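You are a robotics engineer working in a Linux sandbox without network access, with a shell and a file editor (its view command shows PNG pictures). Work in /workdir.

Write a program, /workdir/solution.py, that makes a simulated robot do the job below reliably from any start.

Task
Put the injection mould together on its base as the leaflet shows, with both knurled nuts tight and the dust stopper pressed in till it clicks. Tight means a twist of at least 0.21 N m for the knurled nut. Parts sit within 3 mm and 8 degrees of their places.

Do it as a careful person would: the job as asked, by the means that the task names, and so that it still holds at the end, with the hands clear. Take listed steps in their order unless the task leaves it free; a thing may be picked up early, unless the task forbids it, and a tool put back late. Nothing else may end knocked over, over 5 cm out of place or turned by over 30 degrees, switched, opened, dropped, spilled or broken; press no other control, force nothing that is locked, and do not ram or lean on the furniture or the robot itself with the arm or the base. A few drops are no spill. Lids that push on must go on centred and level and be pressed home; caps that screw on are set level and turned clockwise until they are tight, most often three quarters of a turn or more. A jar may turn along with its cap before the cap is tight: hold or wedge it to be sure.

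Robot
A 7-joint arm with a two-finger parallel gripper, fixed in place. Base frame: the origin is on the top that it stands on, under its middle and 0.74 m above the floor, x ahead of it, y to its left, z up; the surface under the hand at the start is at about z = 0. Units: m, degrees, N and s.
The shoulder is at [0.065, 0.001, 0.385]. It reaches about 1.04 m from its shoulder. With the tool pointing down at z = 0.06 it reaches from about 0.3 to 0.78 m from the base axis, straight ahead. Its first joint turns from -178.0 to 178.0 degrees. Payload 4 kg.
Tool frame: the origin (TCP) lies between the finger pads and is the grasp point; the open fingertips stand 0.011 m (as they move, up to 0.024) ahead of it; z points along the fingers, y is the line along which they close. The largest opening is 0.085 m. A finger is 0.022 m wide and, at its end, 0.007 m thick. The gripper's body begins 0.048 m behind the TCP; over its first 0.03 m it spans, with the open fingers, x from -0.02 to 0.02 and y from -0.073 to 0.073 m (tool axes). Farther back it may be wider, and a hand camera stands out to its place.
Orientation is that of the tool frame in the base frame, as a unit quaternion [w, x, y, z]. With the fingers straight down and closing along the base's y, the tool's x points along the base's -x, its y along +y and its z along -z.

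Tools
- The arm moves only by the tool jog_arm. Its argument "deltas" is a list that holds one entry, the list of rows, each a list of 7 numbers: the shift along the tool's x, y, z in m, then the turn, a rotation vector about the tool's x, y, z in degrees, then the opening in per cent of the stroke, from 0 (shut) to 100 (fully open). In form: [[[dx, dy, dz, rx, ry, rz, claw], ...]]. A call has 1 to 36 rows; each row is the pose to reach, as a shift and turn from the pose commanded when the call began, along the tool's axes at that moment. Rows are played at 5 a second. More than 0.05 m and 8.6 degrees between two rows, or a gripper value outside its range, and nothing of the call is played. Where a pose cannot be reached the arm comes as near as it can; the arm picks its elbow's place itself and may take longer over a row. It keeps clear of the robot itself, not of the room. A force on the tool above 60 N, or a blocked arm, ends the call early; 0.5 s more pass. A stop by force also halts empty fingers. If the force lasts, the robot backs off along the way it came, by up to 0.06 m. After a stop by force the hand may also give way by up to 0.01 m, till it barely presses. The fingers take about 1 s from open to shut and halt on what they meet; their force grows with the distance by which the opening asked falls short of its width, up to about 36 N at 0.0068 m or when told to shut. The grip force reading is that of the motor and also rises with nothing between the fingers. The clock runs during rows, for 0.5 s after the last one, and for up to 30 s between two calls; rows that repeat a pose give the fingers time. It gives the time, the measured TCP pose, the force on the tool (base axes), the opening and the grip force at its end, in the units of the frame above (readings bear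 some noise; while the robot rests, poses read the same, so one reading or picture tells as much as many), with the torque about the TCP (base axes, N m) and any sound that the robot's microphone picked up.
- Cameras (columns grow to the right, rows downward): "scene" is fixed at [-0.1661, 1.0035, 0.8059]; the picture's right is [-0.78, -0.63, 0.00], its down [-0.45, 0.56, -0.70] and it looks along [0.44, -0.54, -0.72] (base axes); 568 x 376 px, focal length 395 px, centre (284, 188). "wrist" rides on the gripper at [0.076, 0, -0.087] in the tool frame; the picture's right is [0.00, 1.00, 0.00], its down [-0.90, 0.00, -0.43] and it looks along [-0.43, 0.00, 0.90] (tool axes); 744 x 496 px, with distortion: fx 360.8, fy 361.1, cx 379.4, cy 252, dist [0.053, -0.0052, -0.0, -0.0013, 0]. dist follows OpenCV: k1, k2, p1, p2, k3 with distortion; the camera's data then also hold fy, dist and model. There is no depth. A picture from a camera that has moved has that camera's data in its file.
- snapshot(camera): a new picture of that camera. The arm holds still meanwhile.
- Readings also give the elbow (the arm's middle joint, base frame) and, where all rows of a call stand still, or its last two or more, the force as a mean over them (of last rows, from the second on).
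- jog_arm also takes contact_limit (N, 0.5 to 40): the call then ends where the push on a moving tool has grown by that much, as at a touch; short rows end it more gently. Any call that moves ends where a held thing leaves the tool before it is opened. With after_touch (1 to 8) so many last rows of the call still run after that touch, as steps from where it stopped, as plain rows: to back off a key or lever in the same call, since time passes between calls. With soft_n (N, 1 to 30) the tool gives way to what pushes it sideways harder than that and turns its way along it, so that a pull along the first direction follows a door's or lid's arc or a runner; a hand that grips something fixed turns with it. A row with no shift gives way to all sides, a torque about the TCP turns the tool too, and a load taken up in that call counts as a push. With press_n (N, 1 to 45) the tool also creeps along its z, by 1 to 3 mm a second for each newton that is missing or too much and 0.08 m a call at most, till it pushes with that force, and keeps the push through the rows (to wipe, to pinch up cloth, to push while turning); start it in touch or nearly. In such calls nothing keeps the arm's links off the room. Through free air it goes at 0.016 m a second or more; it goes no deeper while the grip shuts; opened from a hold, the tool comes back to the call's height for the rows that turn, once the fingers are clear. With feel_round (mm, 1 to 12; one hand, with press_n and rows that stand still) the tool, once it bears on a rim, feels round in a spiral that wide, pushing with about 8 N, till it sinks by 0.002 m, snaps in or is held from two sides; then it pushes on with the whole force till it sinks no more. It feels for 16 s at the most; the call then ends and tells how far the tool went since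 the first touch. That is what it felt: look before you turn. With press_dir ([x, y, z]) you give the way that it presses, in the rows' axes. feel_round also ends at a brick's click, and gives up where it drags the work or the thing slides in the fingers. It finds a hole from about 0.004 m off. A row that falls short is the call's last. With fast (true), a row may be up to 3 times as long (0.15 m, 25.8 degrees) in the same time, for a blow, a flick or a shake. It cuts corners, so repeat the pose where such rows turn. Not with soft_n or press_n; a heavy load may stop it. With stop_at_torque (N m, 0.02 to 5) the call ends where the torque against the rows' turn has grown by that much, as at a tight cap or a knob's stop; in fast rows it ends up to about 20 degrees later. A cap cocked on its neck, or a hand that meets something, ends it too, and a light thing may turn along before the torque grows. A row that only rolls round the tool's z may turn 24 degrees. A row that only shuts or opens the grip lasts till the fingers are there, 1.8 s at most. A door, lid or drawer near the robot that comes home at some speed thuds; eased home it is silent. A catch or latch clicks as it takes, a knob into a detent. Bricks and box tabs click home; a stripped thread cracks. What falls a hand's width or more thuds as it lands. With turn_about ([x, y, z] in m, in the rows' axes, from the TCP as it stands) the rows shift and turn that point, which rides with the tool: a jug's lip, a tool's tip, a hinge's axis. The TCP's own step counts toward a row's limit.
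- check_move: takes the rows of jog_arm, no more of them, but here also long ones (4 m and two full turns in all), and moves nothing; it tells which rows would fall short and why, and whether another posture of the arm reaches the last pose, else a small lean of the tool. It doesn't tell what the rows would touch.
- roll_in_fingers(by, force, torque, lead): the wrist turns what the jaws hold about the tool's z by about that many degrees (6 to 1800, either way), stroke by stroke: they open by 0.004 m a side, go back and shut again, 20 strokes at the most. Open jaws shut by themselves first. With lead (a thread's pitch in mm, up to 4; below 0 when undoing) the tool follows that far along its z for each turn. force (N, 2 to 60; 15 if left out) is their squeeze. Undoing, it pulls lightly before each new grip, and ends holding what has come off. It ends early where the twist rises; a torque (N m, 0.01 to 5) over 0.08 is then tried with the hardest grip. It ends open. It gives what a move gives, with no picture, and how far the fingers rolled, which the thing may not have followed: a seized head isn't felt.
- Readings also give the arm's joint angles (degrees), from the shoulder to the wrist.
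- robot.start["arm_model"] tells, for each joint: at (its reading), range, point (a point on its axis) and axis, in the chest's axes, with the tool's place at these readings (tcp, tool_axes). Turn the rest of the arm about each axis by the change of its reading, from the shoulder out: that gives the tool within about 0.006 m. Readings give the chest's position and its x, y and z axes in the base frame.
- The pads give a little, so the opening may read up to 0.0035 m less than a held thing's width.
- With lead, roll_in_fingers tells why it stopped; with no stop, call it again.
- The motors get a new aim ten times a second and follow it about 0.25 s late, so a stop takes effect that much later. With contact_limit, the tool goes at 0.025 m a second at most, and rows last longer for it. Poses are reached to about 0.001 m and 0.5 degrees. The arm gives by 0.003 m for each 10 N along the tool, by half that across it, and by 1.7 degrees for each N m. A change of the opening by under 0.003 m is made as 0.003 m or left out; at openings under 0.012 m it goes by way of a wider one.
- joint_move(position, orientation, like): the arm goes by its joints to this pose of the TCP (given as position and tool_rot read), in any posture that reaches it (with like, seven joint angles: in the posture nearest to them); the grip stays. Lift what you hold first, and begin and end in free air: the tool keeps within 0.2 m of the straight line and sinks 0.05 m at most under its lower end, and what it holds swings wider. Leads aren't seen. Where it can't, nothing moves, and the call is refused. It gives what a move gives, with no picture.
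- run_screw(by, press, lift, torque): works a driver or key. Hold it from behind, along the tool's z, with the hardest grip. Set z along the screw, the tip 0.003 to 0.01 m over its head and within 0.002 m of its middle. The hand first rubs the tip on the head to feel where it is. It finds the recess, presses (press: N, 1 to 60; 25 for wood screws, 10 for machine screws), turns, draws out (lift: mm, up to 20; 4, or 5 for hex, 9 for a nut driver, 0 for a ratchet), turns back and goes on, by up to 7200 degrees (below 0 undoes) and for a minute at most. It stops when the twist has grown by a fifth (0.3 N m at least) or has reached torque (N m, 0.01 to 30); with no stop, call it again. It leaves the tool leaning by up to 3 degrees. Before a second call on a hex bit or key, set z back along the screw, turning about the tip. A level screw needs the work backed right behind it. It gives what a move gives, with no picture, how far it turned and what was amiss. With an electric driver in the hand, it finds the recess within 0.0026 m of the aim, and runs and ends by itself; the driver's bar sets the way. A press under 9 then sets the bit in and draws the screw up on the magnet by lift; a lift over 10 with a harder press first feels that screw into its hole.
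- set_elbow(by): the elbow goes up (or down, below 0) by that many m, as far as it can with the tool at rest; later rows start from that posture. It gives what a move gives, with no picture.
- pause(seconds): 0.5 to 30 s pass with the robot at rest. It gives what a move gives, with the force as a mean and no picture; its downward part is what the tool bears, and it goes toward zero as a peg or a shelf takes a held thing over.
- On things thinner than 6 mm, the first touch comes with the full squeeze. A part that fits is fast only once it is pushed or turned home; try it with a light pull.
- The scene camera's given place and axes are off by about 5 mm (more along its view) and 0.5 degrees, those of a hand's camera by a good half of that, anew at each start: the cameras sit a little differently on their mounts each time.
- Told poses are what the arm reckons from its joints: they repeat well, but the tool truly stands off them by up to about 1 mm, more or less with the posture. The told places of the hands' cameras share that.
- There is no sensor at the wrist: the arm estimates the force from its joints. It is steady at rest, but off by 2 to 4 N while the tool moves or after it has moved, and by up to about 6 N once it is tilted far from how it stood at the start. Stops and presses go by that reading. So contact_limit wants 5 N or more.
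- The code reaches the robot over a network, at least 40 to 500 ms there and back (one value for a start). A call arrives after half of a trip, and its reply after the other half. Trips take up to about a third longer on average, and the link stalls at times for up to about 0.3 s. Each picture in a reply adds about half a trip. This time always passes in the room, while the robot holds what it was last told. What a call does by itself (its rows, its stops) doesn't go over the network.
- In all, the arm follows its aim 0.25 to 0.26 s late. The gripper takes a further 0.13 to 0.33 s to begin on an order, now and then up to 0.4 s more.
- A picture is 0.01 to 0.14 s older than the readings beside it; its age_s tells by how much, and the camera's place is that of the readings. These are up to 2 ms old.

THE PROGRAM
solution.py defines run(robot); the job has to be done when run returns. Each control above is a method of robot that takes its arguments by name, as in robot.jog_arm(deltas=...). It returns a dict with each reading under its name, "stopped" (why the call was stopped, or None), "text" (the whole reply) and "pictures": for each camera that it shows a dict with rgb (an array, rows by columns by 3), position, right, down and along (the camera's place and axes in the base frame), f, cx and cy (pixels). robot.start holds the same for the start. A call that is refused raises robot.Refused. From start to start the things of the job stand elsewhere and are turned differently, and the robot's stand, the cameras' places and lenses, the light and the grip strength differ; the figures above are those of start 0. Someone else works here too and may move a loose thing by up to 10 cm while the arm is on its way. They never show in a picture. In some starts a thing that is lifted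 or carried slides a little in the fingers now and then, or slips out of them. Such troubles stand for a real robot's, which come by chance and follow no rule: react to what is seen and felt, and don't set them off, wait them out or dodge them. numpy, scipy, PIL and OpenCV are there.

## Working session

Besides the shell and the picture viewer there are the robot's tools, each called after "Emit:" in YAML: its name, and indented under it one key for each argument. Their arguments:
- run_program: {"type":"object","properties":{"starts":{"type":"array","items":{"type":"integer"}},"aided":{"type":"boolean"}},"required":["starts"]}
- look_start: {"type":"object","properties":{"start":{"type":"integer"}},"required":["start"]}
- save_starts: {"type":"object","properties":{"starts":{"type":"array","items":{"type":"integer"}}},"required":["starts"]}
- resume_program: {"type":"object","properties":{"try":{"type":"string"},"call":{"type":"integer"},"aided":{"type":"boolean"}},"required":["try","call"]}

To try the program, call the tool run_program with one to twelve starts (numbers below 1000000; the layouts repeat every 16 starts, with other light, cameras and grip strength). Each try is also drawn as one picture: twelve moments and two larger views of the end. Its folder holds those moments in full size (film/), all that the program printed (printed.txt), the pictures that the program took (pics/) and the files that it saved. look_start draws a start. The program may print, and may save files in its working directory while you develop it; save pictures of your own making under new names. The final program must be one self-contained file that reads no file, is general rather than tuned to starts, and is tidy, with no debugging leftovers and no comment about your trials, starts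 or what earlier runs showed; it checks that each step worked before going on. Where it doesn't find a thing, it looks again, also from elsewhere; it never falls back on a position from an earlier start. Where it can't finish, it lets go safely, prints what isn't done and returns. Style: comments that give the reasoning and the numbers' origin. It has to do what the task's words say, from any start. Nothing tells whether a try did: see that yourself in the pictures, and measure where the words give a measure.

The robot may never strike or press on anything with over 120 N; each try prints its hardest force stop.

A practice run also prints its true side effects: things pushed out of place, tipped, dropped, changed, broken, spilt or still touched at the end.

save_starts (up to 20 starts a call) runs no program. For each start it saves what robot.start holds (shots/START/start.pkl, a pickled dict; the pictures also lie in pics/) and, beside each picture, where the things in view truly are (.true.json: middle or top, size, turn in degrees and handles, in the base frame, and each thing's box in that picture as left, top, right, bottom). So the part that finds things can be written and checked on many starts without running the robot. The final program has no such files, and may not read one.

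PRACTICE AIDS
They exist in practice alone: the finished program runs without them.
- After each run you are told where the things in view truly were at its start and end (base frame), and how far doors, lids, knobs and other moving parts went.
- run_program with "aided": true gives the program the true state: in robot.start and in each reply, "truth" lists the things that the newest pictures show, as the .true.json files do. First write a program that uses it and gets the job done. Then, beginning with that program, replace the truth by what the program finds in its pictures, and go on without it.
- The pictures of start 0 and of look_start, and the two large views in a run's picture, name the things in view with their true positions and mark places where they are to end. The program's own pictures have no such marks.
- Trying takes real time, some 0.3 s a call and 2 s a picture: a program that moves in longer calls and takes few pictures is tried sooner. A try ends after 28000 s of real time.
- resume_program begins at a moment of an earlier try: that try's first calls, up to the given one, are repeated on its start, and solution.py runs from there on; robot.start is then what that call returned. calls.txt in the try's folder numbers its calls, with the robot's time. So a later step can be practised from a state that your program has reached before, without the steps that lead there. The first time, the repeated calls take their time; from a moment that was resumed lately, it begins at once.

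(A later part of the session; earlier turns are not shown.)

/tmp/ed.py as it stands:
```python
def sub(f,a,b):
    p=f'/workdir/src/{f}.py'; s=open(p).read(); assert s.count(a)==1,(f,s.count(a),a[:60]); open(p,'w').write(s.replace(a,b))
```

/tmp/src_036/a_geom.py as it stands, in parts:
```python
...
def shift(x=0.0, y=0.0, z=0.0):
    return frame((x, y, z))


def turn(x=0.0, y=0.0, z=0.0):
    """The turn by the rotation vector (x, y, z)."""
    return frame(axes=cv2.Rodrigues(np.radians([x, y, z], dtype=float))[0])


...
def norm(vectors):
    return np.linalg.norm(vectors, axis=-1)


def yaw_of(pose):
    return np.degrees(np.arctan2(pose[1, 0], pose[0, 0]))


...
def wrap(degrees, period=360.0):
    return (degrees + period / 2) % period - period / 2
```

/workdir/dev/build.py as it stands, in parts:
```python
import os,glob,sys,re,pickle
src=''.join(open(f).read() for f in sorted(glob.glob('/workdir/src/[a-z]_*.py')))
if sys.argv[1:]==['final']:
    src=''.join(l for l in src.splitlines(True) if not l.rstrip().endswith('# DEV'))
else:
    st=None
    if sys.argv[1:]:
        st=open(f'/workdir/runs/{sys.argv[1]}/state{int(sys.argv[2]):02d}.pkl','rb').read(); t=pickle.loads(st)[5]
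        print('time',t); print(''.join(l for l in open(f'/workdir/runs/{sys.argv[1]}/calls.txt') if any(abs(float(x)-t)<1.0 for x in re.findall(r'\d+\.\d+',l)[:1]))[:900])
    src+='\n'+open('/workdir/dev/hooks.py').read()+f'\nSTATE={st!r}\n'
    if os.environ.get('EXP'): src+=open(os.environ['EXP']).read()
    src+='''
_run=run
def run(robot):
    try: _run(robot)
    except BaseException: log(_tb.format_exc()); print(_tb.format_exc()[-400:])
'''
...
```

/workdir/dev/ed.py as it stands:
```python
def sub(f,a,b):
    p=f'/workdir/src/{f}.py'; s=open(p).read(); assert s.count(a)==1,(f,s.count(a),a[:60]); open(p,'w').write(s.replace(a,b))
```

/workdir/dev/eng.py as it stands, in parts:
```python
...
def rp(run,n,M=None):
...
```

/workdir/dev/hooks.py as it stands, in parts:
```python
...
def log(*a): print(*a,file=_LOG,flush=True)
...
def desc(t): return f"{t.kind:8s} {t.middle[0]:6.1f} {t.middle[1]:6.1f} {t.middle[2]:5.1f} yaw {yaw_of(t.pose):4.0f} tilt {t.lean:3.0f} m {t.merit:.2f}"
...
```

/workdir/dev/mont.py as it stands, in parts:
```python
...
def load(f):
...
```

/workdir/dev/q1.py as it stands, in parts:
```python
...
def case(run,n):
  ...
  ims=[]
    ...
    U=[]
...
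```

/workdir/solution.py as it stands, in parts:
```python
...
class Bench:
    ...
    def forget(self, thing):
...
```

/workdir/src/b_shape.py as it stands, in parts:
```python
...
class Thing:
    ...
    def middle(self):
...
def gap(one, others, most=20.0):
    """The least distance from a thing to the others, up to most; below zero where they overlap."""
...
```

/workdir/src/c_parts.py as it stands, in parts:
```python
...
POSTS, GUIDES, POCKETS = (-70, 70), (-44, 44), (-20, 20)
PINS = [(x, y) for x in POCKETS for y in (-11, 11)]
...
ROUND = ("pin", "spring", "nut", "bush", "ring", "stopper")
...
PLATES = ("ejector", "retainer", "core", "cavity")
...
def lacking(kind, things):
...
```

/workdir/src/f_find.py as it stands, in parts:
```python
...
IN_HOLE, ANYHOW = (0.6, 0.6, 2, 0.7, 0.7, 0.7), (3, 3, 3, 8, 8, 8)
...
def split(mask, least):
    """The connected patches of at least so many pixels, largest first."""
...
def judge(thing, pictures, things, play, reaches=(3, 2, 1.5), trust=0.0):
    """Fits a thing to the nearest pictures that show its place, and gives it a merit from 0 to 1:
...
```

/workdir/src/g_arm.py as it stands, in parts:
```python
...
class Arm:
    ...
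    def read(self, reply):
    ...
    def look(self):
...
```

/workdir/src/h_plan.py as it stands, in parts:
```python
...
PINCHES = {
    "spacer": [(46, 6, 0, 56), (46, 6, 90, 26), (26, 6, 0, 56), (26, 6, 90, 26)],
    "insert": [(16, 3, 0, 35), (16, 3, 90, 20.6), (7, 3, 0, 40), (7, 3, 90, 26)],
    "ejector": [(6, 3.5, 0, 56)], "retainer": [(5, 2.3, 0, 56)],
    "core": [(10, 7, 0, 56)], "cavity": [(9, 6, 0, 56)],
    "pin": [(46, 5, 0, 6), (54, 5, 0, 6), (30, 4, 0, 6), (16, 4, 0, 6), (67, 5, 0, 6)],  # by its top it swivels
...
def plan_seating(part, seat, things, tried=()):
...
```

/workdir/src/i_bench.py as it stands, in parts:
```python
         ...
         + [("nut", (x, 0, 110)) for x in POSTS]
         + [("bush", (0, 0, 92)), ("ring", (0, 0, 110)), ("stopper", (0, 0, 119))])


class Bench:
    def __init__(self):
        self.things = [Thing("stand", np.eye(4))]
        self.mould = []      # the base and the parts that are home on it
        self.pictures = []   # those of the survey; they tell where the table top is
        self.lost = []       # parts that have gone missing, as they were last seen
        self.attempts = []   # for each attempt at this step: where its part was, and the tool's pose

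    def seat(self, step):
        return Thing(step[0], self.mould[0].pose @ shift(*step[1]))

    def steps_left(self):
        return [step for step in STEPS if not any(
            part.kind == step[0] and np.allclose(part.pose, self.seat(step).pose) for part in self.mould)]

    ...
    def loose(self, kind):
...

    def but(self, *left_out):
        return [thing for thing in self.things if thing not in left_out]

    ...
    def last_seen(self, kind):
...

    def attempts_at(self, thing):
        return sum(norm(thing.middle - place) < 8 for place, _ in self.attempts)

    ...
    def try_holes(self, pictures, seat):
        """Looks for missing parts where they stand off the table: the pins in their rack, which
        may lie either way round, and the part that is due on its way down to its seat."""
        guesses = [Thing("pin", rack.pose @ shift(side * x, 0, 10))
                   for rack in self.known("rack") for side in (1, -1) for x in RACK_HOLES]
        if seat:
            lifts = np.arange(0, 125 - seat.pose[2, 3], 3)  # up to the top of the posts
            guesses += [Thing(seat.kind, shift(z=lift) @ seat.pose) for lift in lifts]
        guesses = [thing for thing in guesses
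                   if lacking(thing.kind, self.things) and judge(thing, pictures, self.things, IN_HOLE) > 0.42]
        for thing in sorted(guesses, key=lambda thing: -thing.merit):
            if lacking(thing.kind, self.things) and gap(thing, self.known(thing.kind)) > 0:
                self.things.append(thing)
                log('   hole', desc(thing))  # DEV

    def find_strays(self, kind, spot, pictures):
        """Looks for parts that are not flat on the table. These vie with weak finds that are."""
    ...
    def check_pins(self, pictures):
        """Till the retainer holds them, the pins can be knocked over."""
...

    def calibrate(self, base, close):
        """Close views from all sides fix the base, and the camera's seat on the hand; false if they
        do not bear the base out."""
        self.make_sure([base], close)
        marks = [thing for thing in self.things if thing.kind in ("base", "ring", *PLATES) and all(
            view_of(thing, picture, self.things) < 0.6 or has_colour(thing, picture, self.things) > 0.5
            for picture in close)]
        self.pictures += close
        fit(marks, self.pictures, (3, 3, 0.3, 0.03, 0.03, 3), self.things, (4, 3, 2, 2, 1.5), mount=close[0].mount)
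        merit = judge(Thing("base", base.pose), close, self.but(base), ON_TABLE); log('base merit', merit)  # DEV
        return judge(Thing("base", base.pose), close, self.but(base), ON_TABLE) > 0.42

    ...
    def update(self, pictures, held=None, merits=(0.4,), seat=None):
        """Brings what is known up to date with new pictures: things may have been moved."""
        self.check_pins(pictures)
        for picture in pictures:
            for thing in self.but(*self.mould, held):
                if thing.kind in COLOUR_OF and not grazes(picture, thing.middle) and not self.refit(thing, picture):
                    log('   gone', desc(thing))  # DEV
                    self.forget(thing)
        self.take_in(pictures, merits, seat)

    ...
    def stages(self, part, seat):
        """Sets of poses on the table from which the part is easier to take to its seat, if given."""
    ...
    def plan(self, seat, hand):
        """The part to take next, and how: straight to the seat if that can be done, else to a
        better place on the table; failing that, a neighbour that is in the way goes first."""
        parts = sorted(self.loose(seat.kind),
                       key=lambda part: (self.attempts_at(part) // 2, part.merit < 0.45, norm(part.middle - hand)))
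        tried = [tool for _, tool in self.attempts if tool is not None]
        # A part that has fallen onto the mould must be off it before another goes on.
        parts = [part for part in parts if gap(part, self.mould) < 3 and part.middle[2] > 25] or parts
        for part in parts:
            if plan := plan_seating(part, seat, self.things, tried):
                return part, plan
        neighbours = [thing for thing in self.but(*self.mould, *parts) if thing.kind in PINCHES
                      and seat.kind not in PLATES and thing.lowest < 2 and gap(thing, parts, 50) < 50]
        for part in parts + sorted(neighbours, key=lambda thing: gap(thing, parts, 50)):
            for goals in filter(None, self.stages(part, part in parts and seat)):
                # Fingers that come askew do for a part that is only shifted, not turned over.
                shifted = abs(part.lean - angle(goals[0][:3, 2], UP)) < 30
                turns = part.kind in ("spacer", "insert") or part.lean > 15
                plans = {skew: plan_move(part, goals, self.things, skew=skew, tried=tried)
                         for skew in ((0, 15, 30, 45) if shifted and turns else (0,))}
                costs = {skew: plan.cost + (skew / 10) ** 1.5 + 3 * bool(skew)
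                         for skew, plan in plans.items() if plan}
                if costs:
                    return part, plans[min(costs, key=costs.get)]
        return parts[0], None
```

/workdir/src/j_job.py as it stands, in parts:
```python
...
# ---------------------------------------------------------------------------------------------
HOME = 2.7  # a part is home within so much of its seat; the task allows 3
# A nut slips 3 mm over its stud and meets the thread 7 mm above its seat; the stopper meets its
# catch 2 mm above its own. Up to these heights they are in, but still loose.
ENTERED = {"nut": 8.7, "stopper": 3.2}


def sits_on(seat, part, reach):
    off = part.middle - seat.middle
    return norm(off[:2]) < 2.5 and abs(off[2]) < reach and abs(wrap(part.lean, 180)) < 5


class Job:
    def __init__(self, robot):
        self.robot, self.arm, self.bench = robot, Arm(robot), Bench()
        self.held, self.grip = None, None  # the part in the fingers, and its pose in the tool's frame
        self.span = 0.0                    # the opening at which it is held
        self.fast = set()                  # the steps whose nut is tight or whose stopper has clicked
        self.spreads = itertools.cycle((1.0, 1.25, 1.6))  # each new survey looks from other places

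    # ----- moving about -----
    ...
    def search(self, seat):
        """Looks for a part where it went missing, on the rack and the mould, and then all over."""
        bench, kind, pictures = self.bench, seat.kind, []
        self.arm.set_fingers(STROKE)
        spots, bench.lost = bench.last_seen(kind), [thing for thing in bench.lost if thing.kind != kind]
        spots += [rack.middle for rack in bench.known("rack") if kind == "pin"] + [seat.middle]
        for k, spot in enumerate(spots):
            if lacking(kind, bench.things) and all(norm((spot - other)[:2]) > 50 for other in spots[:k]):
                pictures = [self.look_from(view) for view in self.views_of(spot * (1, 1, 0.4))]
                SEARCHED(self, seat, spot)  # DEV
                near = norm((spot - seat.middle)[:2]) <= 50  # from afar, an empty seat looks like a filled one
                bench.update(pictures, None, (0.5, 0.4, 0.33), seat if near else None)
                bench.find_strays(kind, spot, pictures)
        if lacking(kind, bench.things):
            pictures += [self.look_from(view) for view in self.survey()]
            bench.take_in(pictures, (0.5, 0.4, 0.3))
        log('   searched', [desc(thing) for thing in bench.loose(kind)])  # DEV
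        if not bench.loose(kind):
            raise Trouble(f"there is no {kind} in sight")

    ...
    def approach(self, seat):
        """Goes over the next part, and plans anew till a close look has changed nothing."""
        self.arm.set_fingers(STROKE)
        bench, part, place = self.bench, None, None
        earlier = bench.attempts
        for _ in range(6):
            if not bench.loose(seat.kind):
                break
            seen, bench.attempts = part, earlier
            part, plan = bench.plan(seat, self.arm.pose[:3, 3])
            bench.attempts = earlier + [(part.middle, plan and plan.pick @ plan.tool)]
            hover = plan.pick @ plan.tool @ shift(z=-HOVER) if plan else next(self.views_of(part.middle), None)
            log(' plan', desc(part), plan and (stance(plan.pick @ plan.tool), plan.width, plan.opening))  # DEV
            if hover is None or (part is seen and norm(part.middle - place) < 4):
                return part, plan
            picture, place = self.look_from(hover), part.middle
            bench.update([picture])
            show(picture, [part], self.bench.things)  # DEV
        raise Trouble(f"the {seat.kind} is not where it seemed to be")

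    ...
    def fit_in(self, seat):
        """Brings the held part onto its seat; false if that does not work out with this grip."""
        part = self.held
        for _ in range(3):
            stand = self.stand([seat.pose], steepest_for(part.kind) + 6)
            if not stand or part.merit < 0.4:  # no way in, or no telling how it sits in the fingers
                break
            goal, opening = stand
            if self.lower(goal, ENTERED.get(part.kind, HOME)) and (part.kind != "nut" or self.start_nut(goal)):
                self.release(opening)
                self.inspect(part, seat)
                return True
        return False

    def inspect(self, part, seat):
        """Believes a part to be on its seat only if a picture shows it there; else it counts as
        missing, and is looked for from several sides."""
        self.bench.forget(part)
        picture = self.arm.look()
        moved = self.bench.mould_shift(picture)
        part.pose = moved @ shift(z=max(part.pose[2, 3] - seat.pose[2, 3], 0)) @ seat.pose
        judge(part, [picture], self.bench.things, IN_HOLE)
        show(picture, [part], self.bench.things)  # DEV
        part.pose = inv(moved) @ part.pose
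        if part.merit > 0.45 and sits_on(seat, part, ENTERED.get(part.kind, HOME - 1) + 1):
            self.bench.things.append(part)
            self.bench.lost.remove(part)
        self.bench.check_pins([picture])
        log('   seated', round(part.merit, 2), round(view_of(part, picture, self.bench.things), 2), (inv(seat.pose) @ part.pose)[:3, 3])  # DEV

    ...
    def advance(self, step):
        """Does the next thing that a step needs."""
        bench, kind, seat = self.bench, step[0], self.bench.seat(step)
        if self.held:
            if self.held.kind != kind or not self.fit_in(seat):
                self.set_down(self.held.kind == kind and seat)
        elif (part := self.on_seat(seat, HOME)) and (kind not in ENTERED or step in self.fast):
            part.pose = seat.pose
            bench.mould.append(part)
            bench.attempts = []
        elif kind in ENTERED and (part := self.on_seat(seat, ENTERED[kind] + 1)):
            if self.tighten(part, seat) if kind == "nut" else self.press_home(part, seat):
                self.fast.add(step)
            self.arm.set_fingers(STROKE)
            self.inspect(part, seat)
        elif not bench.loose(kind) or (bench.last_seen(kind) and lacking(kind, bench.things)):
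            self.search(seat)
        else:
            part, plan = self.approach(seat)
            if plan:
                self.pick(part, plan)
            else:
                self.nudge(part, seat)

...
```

```bash
cd /workdir; cp -r src /tmp/src_042; cat > /tmp/e.py <<'EOF'
exec(open('/workdir/dev/ed.py').read())
sub('j_job','''HOME = 2.7  # a part is home within so much of its seat; the task allows 3
# A nut slips 3 mm over its stud and meets the thread 7 mm above its seat; the stopper meets its
# catch 2 mm above its own. Up to these heights they are in, but still loose.
ENTERED = {"nut": 8.7, "stopper": 3.2}


def sits_on(seat, part, reach):
    off = part.middle - seat.middle
    return norm(off[:2]) < 2.5 and abs(off[2]) < reach and abs(wrap(part.lean, 180)) < 5


class Job:''','''class Job:''')
sub('i_bench','''("stopper", (0, 0, 119))])

''','''("stopper", (0, 0, 119))])
# Where a part ends that slips out over the mould and runs down a post, a guide or a pin.
PEGS = {"spacer": [(x, 0, 20) for x in POSTS + GUIDES], "nut": [(x, 0, 117) for x in POSTS],
        "spring": [(x, 0, 42) for x in GUIDES] + [(x, y, 42) for x, y in PINS] + [(x, 0, 107) for x in POSTS]}
HOME = 2.7  # a part is home within so much of its seat; the task allows 3
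# A nut slips 3 mm over its stud and meets the thread 7 mm above its seat; the stopper meets its
# catch 2 mm above its own. Up to these heights they are in, but still loose.
ENTERED = {"nut": 8.7, "stopper": 3.2}


def sits_on(seat, part, reach):
    """The task allows a turn of 8 degrees, but from 4 on a spacer is in the ejector plate's way."""
    off = part.middle - seat.middle
    square = part.kind in ROUND or abs(wrap(yaw_of(part.pose) - yaw_of(seat.pose), 180)) < 3.5
    return norm(off[:2]) < 2.5 and abs(off[2]) < reach and abs(wrap(part.lean, 180)) < 5 and square

''')
sub('i_bench','''    def but(self, *left_out):''','''    def fallen_on_mould(self):
        return [thing for thing in self.but(*self.mould)
                if thing.kind in PINCHES and thing.middle[2] > 25 and gap(thing, self.mould) < 3]

    def but(self, *left_out):''')
sub('i_bench','''        may lie either way round, and the part that is due on its way down to its seat."""''',
'''        may lie either way round, and the part that is due over its seat or on a peg."""''')
sub('i_bench','''            guesses += [Thing(seat.kind, shift(z=lift) @ seat.pose) for lift in lifts]
''','''            guesses += [Thing(seat.kind, shift(z=lift) @ seat.pose) for lift in lifts]
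            guesses += [Thing(seat.kind, self.mould[0].pose @ shift(*peg) @ turn(z=yaw))
                        for peg in PEGS.get(seat.kind, ()) for yaw in range(0, 1 if seat.kind in ROUND else 180, 5)]
''')
sub('i_bench','''    def calibrate(self, base, close):''','''    def check_spacers(self, pictures):
        """Till the ejector plate is between them, the spacers can be knocked round on their posts."""
        if all(part.kind != "ejector" for part in self.mould):
            for spacer in [part for part in self.mould if part.kind == "spacer"]:
                close = [picture for picture in pictures if norm(picture.eye - spacer.middle) < 380]
                guesses = [Thing("spacer", spacer.pose @ turn(z=yaw)) for yaw in range(0, 180, 5)]
                best = max(guesses, key=lambda guess: judge(guess, close, self.but(spacer), IN_HOLE))
                log('   refit turned', desc(best), round(guesses[0].merit, 2), round(wrap(yaw_of(best.pose) - yaw_of(spacer.pose), 180), 1))  # DEV
                if best.merit > max(guesses[0].merit + 0.08, 0.45) and not sits_on(spacer, best, np.inf):
                    log('   turned', desc(best))  # DEV
                    self.mould.remove(spacer)
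                    spacer.pose = best.pose

    def check_mould(self, pictures):
        self.check_spacers(pictures)
        self.check_pins(pictures)

    def calibrate(self, base, close):''')
sub('i_bench','''        self.check_pins(pictures)
        for picture in pictures:''','''        self.check_mould(pictures)
        for picture in pictures:''')
sub('i_bench','''        parts = [part for part in parts if gap(part, self.mould) < 3 and part.middle[2] > 25] or parts
        for part in parts:
            if plan := plan_seating(part, seat, self.things, tried):
                return part, plan
''','''        fallen = self.fallen_on_mould()
        parts = [part for part in fallen if part not in parts] or [part for part in parts if part in fallen] or parts
        due = [part for part in parts if part.kind == seat.kind]
        for part in due:
            if plan := plan_seating(part, seat, self.things, tried):
                return part, plan
''')
sub('i_bench','self.stages(part, part in parts and seat)','self.stages(part, part in due and seat)')
sub('j_job','''                bench.find_strays(kind, spot, pictures)
''','''                bench.find_strays(kind, spot, pictures)
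                bench.check_spacers(pictures)  # it is known only now what hides them
''')
sub('j_job','''            if not bench.loose(seat.kind):
                break
''','''            if not bench.loose(seat.kind) + bench.fallen_on_mould():
                break
''')
sub('j_job','''                self.inspect(part, seat)
                return True
        return False
''','''                self.inspect(part, seat)
                return True
        if part.kind in PLATES:
            self.bench.check_mould([self.arm.look()])
        return False
''')
sub('j_job','self.bench.check_pins([picture])','self.bench.check_mould([picture])')
sub('j_job','''        elif not bench.loose(kind) or (bench.last_seen(kind) and lacking(kind, bench.things)):
            self.search(seat)
''','''        elif bench.misses(kind) and all(part.kind == kind for part in bench.fallen_on_mould()):
            self.search(seat)
''')
sub('i_bench','''    def attempts_at(self, thing):''','''    def misses(self, kind):
        return not self.loose(kind) or (self.last_seen(kind) and lacking(kind, self.things))

    def attempts_at(self, thing):''')
EOF
python /tmp/e.py; cat > dev/q9.py <<'EOF'
exec(open('/workdir/dev/q1.py').read().split("if __name__")[0])
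for a in sys.argv[1:]:
    run,n=a.split(':'); n=int(n)
    L,nm,mi,kind,seat,spot,N,tr=pickle.load(open(f'/workdir/runs/{run}/search{n:03d}.pkl','rb'))
    T,M,kind,spot,P,tr=case(run,n)
    b=Bench(); b.things=T; b.mould=M; t0=time.time(); print(a,kind,spot.round(),Thing(kind,seat).middle.round(),round(yaw_of(seat)))
    b.try_holes(P,Thing(kind,seat)); b.check_spacers(P); print('  ',round(time.time()-t0,1),'s')
EOF
python dev/q9.py 042_start90:20 042_start95:19 042_start95:139 042_start95:189; for f in runs/*/search*.pkl; do python - "$f" <<'EOF'
import pickle,sys,numpy as np
L,nm,mi,kind,seat,spot,N,tr=pickle.load(open(sys.argv[1],'rb'))
if kind in('spacer','spring','nut','ejector') and np.linalg.norm((spot-seat[:3,3])[:2])<=50: print(sys.argv[1].split('/')[1]+':%d'%N,end=' ')
EOF
done 2>/dev/null
```

```text
042_start90:20 spacer [356. 185. 174.] [356. 185.  46.] 0
   hole spacer     356.4  184.3  46.3 yaw   165 tilt    1 m 0.71
   5.0 s
042_start95:19 spacer [ 482. -220.  174.] [ 482. -220.   46.] 135
   hole spacer     481.5 -219.4  45.9 yaw   -75 tilt    0 m 0.68
   4.7 s
042_start95:139 spacer [ 485. -286.  153.] [ 482. -220.   46.] 135
   hole spacer     481.3 -220.3  46.2 yaw   -75 tilt    1 m 0.70
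   4.2 s
042_start95:189 ejector [ 292. -276.    6.] [ 432. -170.   26.] 135
   refit turned spacer     481.4 -219.9  45.5 yaw   -75 tilt    1 m 0.78 0.24 -29.6
   turned spacer     481.4 -219.9  45.5 yaw   -75 tilt    1 m 0.78
   refit turned spacer     382.5 -120.2  45.7 yaw   -50 tilt    0 m 0.75 0.39 -5.1
   turned spacer     382.5 -120.2  45.7 yaw   -50 tilt    0 m 0.75
   2.1 s
023_start25:77 024_start31:62 024_start31:77 024_start31:87 027_start57:79 027_start62:26 027_start62:89 031_start25:94 031_start31:272 031_start48:166 031_start48:170 031_start48:174 031_start48:178 031_start48:182 031_start48:186 031_start48:190 032_start27:164 032_start27:168 032_start27:172 032_start27:177 032_start27:181 032_start27:185 032_start27:189 032_start27:193 032_start27:198 032_start6:101 039_start1020:141 039_start2008:127 039_start2008:131 039_start2008:135 039_start2008:139 039_start2008:143 039_start2008:147 039_start2008:151 039_start2008:155 039_start2008:159 039_start2008:163 039_start2008:167 039_start2008:172 039_start2008:176 039_start2008:180 039_start2008:184 039_start2008:188 039_start2008:192 039_start2008:196 039_start2008:200 039_start2008:204 039_start2009:85 042_start90:20 042_start91:127 042_start92:32 042_start92:102 042_start92:202 042_start93:77 042_start94:96 042_start95:19 042_start95:205 042_start95:210 042_start95:215 042_start95:220 042_start95:225 042_start95:230 
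```

```bash
cd /workdir; (python dev/q9.py 023_start25:77 024_start31:62 024_start31:77 024_start31:87 027_start57:79 027_start62:26 027_start62:89 031_start25:94 031_start31:272 031_start48:166 032_start27:164 032_start27:177 > /tmp/o1 2>&1 & python dev/q9.py 032_start6:101 039_start1020:141 039_start2008:127 039_start2008:143 039_start2009:85 042_start91:127 042_start92:32 042_start92:102 042_start92:202 042_start93:77 042_start94:96 042_start95:205 > /tmp/o2 2>&1; wait); cat /tmp/o1 /tmp/o2 | grep -v ' s$' | cut -c1-150; grep -n 'DROP' runs/042_start90/log.txt | head -3; awk '{print}' runs/042_start90/calls.txt | sed -n '38,50p' | cut -c1-120
```

```text
[ WARN:0@2.969] global loadsave.cpp:275 findDecoder imread_('/workdir/data/024_start31/060.png'): can't open/read file: check file path/integrity
023_start25:77 spring [420. 235.  57.] [420. 235.  56.] 0
   hole spring     419.3  235.0  56.8 yaw    -0 tilt    0 m 0.88
Traceback (most recent call last):
  File "/workdir/dev/q9.py", line 5, in <module>
    T,M,kind,spot,P,tr=case(run,n)
                       ~~~~^^^^^^^
  File "<string>", line 4, in case
  File "<string>", line 36, in rp
TypeError: 'NoneType' object is not subscriptable
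032_start6:101 spring [344. -28. 139.] [330.   2.  56.] 135
039_start1020:141 nut [275. -57. 124.] [275. -58. 117.] 45
   hole nut        275.1  -57.3 120.6 yaw    45 tilt    0 m 0.77
039_start2008:127 nut [383. -51. 116.] [383. -50. 118.] 135
   hole nut        382.6  -50.2 113.5 yaw   135 tilt    0 m 0.73
039_start2008:143 nut [383. -51. 116.] [383. -50. 118.] 135
   hole nut        382.8  -50.2 113.1 yaw   135 tilt    0 m 0.71
039_start2009:85 spring [420. 235.  57.] [420. 235.  56.] 0
   hole spring     419.7  235.2  56.8 yaw    -0 tilt    0 m 0.87
042_start91:127 nut [584. 104. 138.] [546. 135. 118.] 0
042_start92:32 ejector [367.  14. 175.] [325.  -8.  26.] 45
   refit turned spacer     275.8  -57.6  45.0 yaw    45 tilt    0 m 0.72 0.72 0.0
   refit turned spacer     375.1   41.6  45.4 yaw    45 tilt    0 m 0.77 0.77 0.2
042_start92:102 spring [356.  23.  89.] [356.  23.  56.] 45
   hole spring     356.2   22.6  56.5 yaw    45 tilt    0 m 0.88
042_start92:202 nut [276. -57. 126.] [276. -57. 117.] 45
   hole nut        275.6  -57.6 119.3 yaw    45 tilt    0 m 0.82
042_start93:77 spring [332. 235. 140.] [332. 235.  57.] 0
   hole spring     332.0  235.1  57.3 yaw    -0 tilt    0 m 0.88
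042_start94:96 spring [520. 235.  57.] [520. 235.  57.] 0
   hole spring     520.2  235.5  57.3 yaw    -0 tilt    0 m 0.86
042_start95:205 ejector [ 430. -171.  168.] [ 432. -170.   26.] 135
   refit turned spacer     481.2 -220.2  46.0 yaw   -74 tilt    0 m 0.57 0.24 -29.3
   turned spacer     481.2 -220.2  46.0 yaw   -74 tilt    0 m 0.57
   refit turned spacer     382.3 -120.6  45.9 yaw   134 tilt    0 m 0.68 0.68 -1.2
112:   DROP B spacer [356. 186. 149.]
38 115.8 s jog_arm
39 119.5 s jog_arm
40 121.5 s jog_arm
41 122.0 s snapshot
42 124.4 s jog_arm
43 126.6 s jog_arm
44 128.0 s jog_arm
45 128.5 s snapshot
46 131.4 s jog_arm
47 133.3 s jog_arm
48 135.9 s jog_arm
49 138.4 s jog_arm
50 141.2 s jog_arm
```

```bash
cd /workdir; cat > dev/x9.py <<'EOF'

_ls=load_state
def load_state(job):
    _ls(job); b=job.bench
    t=min(b.loose('spacer'),key=lambda t:norm(t.middle[:2]-(316,45))); t.pose=shift(356,186,149); b.forget(t)
STEPS=STEPS[:3]
EOF
printf '\nSTEPS=STEPS[:3]\n' > dev/x10.py
EXP=dev/x10.py python dev/build.py 042_start95 2; cp solution.py /tmp/sol95.py; EXP=dev/x9.py python dev/build.py 042_start90 0
```

```text
time 1542.1
596 1542.1 s jog_arm
597 1542.2 s snapshot

time 89.0
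31 89.0 s set_elbow
32 89.5 s snapshot
```

Emit:
resume_program:
  try: "042_start90"
  call: 48

```text
start 90: the program ran to its end; ended at 394 s after 116 calls; force stops 0; side effects: none; picture: runs/043_start90/film.png
truly, at the start (base frame, m): ejector plate middle [0.157, 0.367, 0.006], turned 24.0 degrees; retainer plate middle [0.334, 0.337, 0.005], turned -126.0 degrees; core plate middle [0.165, 0.093, 0.01], turned 88.0 degrees; cavity plate middle [0.174, 0.237, 0.009], turned -2.0 degrees; ejector pin middle [0.468, 0.304, 0.048], turned 2.0 degrees; ejector pin middle [0.508, 0.305, 0.048], turned 2.0 degrees; ejector pin middle [0.548, 0.306, 0.048], turned 2.0 degrees; ejector pin middle [0.588, 0.307, 0.048], turned 2.0 degrees; spacer block middle [0.316, 0.045, 0.026], turned -17.0 degrees; return spring middle [0.713, 0.365, 0.015], turned -126.0 degrees; core insert middle [0.455, 0.043, 0.01], turned 89.0 degrees; spacer block middle [0.024, 0.264, 0.026], turned -36.0 degrees; return spring middle [0.434, 0.089, 0.015], turned -66.0 degrees; core insert middle [0.63, 0.149, 0.01], turned 62.0 degrees; sprue bush middle [0.834, 0.338, 0.017], turned -177.0 degrees; locating ring middle [0.765, 0.106, 0.006], turned -60.0 degrees
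truly, at the end (base frame, m): ejector plate middle [0.426, 0.185, 0.026], turned 0.0 degrees; retainer plate middle [0.334, 0.337, 0.005], turned -126.0 degrees; core plate middle [0.165, 0.093, 0.01], turned 88.0 degrees; cavity plate middle [0.174, 0.237, 0.009], turned -2.0 degrees; ejector pin middle [0.468, 0.304, 0.048], turned 2.0 degrees; ejector pin middle [0.508, 0.305, 0.048], turned 2.0 degrees; ejector pin middle [0.548, 0.306, 0.048], turned 2.0 degrees; ejector pin middle [0.588, 0.307, 0.048], turned 2.0 degrees; spacer block middle [0.356, 0.185, 0.046], turned 0.0 degrees; return spring middle [0.713, 0.365, 0.015], turned -126.0 degrees; core insert middle [0.455, 0.043, 0.01], turned 89.0 degrees; spacer block middle [0.496, 0.185, 0.046], turned -180.0 degrees; return spring middle [0.434, 0.089, 0.015], turned -66.0 degrees; core insert middle [0.63, 0.149, 0.01], turned 62.0 degrees; sprue bush middle [0.834, 0.338, 0.017], turned -177.0 degrees; locating ring middle [0.765, 0.106, 0.006], turned -60.0 degrees
The mould is together, both nuts are tight and the stopper has clicked in.
```

```bash
cd /workdir; grep -v '^      \.' runs/043_start90/log.txt | grep -v 'refit [a-s]\|thing\|mould 0.6' | head -60 | cut -c1-170; cp /tmp/sol95.py solution.py
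```

```text
   search spacer [356. 186. 175.] pictures to 3 []
   hole spacer    356.3  184.3  45.9 yaw  166 tilt   0 m 0.73
   searched ['spacer     24.1  263.4  25.9 yaw  144 tilt   0 m 0.85', 'spacer    356.3  184.3  45.9 yaw  166 tilt   0 m 0.73']
===== spacer (-70, 0, 20)
 plan spacer    356.3  184.3  45.9 yaw  166 tilt   0 m 0.73 (array([347.45,  31.56, 389.45,   0.33,   0.  ,  11.74, -46.12]), 56, 68)
 plan spacer    356.3  184.7  45.7 yaw  165 tilt   0 m 0.87 (array([347.86,  31.75, 389.31,   0.19,   0.  ,  11.82, -46.41]), 56, 68)
   last look 0.91 0 0.88
   grasp 56.1 tilt 0
   held 0.84 [-0.5   0.15 60.07] moved [-0.57  0.15  0.16] [-0.03 -0.51  0.18]
   held 0.8 [-0.4   0.15 59.98] moved [ 0.1   0.   -0.08] [-0.03  0.16 -0.1 ]
   held 0.81 [-0.62  0.37 59.77] moved [-0.22  0.22 -0.21] [-0.02  0.08 -0.08]
   down [0.39 0.03 0.76] False
   seated 0.82 0.93 [0.2  0.23 0.28]
===== spacer (70, 0, 20)
 plan spacer     24.1  263.4  25.9 yaw  144 tilt   0 m 0.85 (array([331.86,  87.55, 362.63,   4.  , -14.55,  18.02, -20.05]), 26, 38)
   refit turned spacer    356.1  184.9  45.7 yaw   -0 tilt   0 m 0.00 0.0 0.0
 plan spacer     24.5  263.9  25.9 yaw  144 tilt   0 m 0.68 (array([332.67,  87.52, 362.59,   4.  , -14.29,  18.19, -20.05]), 26, 38)
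   last look 1.0 0 0.8
   grasp 26.1 tilt 15
   held 0.84 [10.98  0.19 63.05] moved [-0.7   0.19  0.1 ] [ 0.04 -0.03  0.03]
   held 0.86 [11.16  0.23 62.99] moved [ 0.19  0.04 -0.06] [0.06 0.02 0.11]
   refit turned spacer    356.1  184.9  45.7 yaw   -0 tilt   0 m 0.00 0.0 0.0
   set down 0.1 spacer     -2.2  354.1  26.3 yaw   -0 tilt   0 m 0.86
 plan spacer     -2.2  354.1  26.1 yaw   -0 tilt   0 m 0.86 (array([360.49,  99.78, 369.73,   0.2 ,   0.  ,  11.01,  80.17]), 56, 68)
   refit turned spacer    356.1  184.9  45.7 yaw   -0 tilt   0 m 0.00 0.0 0.0
 plan spacer     -2.8  354.7  26.1 yaw    0 tilt   0 m 0.78 (array([361.18,  99.82, 369.73,   0.23,   0.  ,  11.11,  80.24]), 56, 68)
   last look 1.0 0 0.84
   grasp 56.1 tilt 0
   held 0.78 [ 0.25  0.09 60.67] moved [0.17 0.09 0.16] [-0.04 -0.35  0.14]
   held 0.72 [-0.5   0.25 60.78] moved [-0.75  0.16  0.11] [-0.05  0.46  0.18]
   held 0.8 [-0.18  0.13 60.73] moved [ 0.32 -0.12 -0.04] [-0.04  0.12  0.09]
   down [0.49 0.27 0.08] False
   refit turned spacer    356.0  185.1  46.2 yaw    0 tilt   0 m 0.87 0.87 0.1
   seated 0.66 0.94 [ 0.05 -0.03 -0.9 ]
===== ejector (0, 0, 20)
 plan ejector   157.0  367.8   5.8 yaw   24 tilt   0 m 0.90 (array([379.61,  75.02, 331.94,   0.23,   0.  ,   8.49, -50.59]), 56, 68)
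   refit turned spacer    356.1  184.9  45.7 yaw   -0 tilt   0 m 0.00 0.0 0.0
   refit turned spacer    496.1  184.8  45.9 yaw   -0 tilt   0 m 0.00 0.0 0.0
 plan ejector   157.3  367.4   6.0 yaw   24 tilt   0 m 0.88 (array([379.58,  74.92, 332.06,   0.3 ,   0.  ,   8.56, -50.53]), 56, 68)
   last look 1.0 0 0.87
   grasp 56.1 tilt 0
   held 0.87 [ 0.24  0.31 22.13] moved [ 0.37  0.31 -0.03] [-0.02 -0.02  0.03]
   held 0.87 [-0.16  0.21 21.86] moved [-0.4  -0.1  -0.27] [ 0.01 -0.01 -0.06]
   held 0.86 [ 0.26 -0.02 21.73] moved [ 0.42 -0.23 -0.12] [ 0.01 -0.    0.  ]
   held 0.86 [ 0.27  0.13 22.05] moved [0.01 0.15 0.31] [ 0.02  0.08 -0.02]
   down [0.54 0.08 0.34] False
   refit turned spacer    356.2  185.0  46.0 yaw   -0 tilt   0 m 0.87 0.87 0.0
   refit turned spacer    496.5  184.5  45.2 yaw   -0 tilt   0 m 0.81 0.81 -0.0
   seated 0.87 0.77 [0.07 0.01 0.17]
```

```bash
cd /workdir; awk '/===== ejector/{f=1} f' runs/042_start95/log.txt | grep 'picture\|down\|felt\|trouble' | head -24 | cut -c1-100; cat > dev/q10.py <<'EOF'
exec(open('/workdir/dev/eng.py').read())
run,st=sys.argv[1],int(sys.argv[2])
for n in map(int,sys.argv[3:]):
    L,m,*_=pickle.load(open(f'/workdir/runs/{run}/state{st:02d}.pkl','rb'))
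    b=Bench(); b.things=[Thing(k,p) for k,p,_ in L]; b.mould=[b.things[i] for i in m]
    for f in sorted(glob.glob(f'/workdir/runs/{run}/v*.pkl')):
        N,TT,*_=pickle.load(open(f,'rb'))
        if N==n and TT[0][0]==STEPS[st][0]: b.loose(TT[0][0])[0].pose=TT[0][1]
    print(n,desc(b.loose(STEPS[st][0])[0])); b.check_mould([rp(run,n)])
EOF
```

```text
      . picture 150
      . picture 151
      . picture 152
      . picture 153
      . picture 154
      . picture 155
   down [ 0.28 -0.61 51.89] False
   felt [-0.46  0.06 46.21] 
   felt [ 0.27  0.78 45.04] 
      . picture 156
      . picture 157
   set down -0.0 ejector   291.6 -275.7   6.0 yaw  -60 tilt   0 m 0.81
      . picture 158
      . picture 159
      . picture 160
      . picture 161
      . picture 162
      . picture 163
   down [ 0.56 -0.2  51.49] False
   felt [-0.54 -0.09 46.13] 
   felt [ 1.26  1.25 45.09] 
      . picture 164
      . picture 165
      . picture 166
```

```bash
cd /workdir; python dev/q10.py 042_start95 2 153 154 155 156 163; echo; for r in 042_start91 042_start93 039_start2009; do for st in 2 7; do k=$( [ $st = 2 ] && echo ejector || echo retainer ); n=$(awk -v k="===== $k" 'index($0,k){f=1} f&&/picture/{p=$3} f&&/   down/{print p; exit}' runs/$r/log.txt); echo $r $k; python dev/q10.py $r $st $n; done; done
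```

```text
153 ejector    431.8 -170.3 120.9 yaw   -45 tilt    0 m 0.00
   refit turned spacer     481.2 -219.9  43.8 yaw   -76 tilt    1 m 0.72 0.13 -30.6
   turned spacer     481.2 -219.9  43.8 yaw   -76 tilt    1 m 0.72
   refit turned spacer     382.6 -120.6  46.0 yaw   135 tilt    0 m 0.00 0.0 0.0
154 ejector    432.0 -169.4 105.5 yaw   -45 tilt    0 m 0.00
   refit turned spacer     481.3 -219.9  43.8 yaw   -76 tilt    0 m 0.76 0.16 -30.6
   turned spacer     481.3 -219.9  43.8 yaw   -76 tilt    0 m 0.76
   refit turned spacer     382.6 -120.6  46.0 yaw   135 tilt    0 m 0.00 0.0 0.0
155 ejector    431.6 -169.9  85.3 yaw   -45 tilt    0 m 0.00
   refit turned spacer     481.3 -219.8  44.2 yaw   -75 tilt    0 m 0.63 0.11 -30.5
   turned spacer     481.3 -219.8  44.2 yaw   -75 tilt    0 m 0.63
   refit turned spacer     382.6 -120.6  46.0 yaw   135 tilt    0 m 0.00 0.0 0.0
156 ejector    432.1 -168.9  71.3 yaw   -44 tilt    7 m 0.00
   refit turned spacer     481.4 -220.1  44.5 yaw   -75 tilt    1 m 0.66 0.19 -30.2
   turned spacer     481.4 -220.1  44.5 yaw   -75 tilt    1 m 0.66
   refit turned spacer     382.6 -120.6  46.0 yaw   135 tilt    0 m 0.00 0.0 0.0
163 ejector    431.9 -170.2  85.2 yaw   -45 tilt    0 m 0.00
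   refit turned spacer     481.4 -220.0  44.3 yaw   -75 tilt    0 m 0.67 0.13 -30.4
   turned spacer     481.4 -220.0  44.3 yaw   -75 tilt    0 m 0.67
   refit turned spacer     382.6 -120.6  46.0 yaw   135 tilt    0 m 0.00 0.0 0.0

042_start91 ejector
31 ejector    476.0  135.3  86.1 yaw    -0 tilt    0 m 0.00
   refit turned spacer     405.8  135.2  46.1 yaw    -0 tilt    0 m 0.00 0.0 0.0
   refit turned spacer     545.9  134.7  45.7 yaw    -0 tilt    0 m 0.76 0.76 -0.1
042_start91 retainer
68 retainer   476.1  135.6 115.0 yaw    -0 tilt    0 m 0.00
042_start93 ejector
32 ejector    376.1  236.1  85.8 yaw    -0 tilt    1 m 0.00
   refit turned spacer     306.1  235.2  45.9 yaw    -0 tilt    0 m 0.00 0.0 0.0
   refit turned spacer     446.1  235.4  45.7 yaw    -0 tilt    0 m 0.80 0.8 -0.3
042_start93 retainer
70 retainer   376.1  235.6 114.5 yaw    -0 tilt    0 m 0.00
039_start2009 ejector
32 ejector    375.5  234.7  85.6 yaw     0 tilt    0 m 0.00
   refit turned spacer     305.9  234.8  45.4 yaw    -0 tilt    0 m 0.00 0.0 0.0
   refit turned spacer     445.9  234.4  44.4 yaw    -1 tilt    0 m 0.78 0.78 -0.6
039_start2009 retainer
69 retainer   376.2  235.1 114.8 yaw    -0 tilt    0 m 0.00
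```

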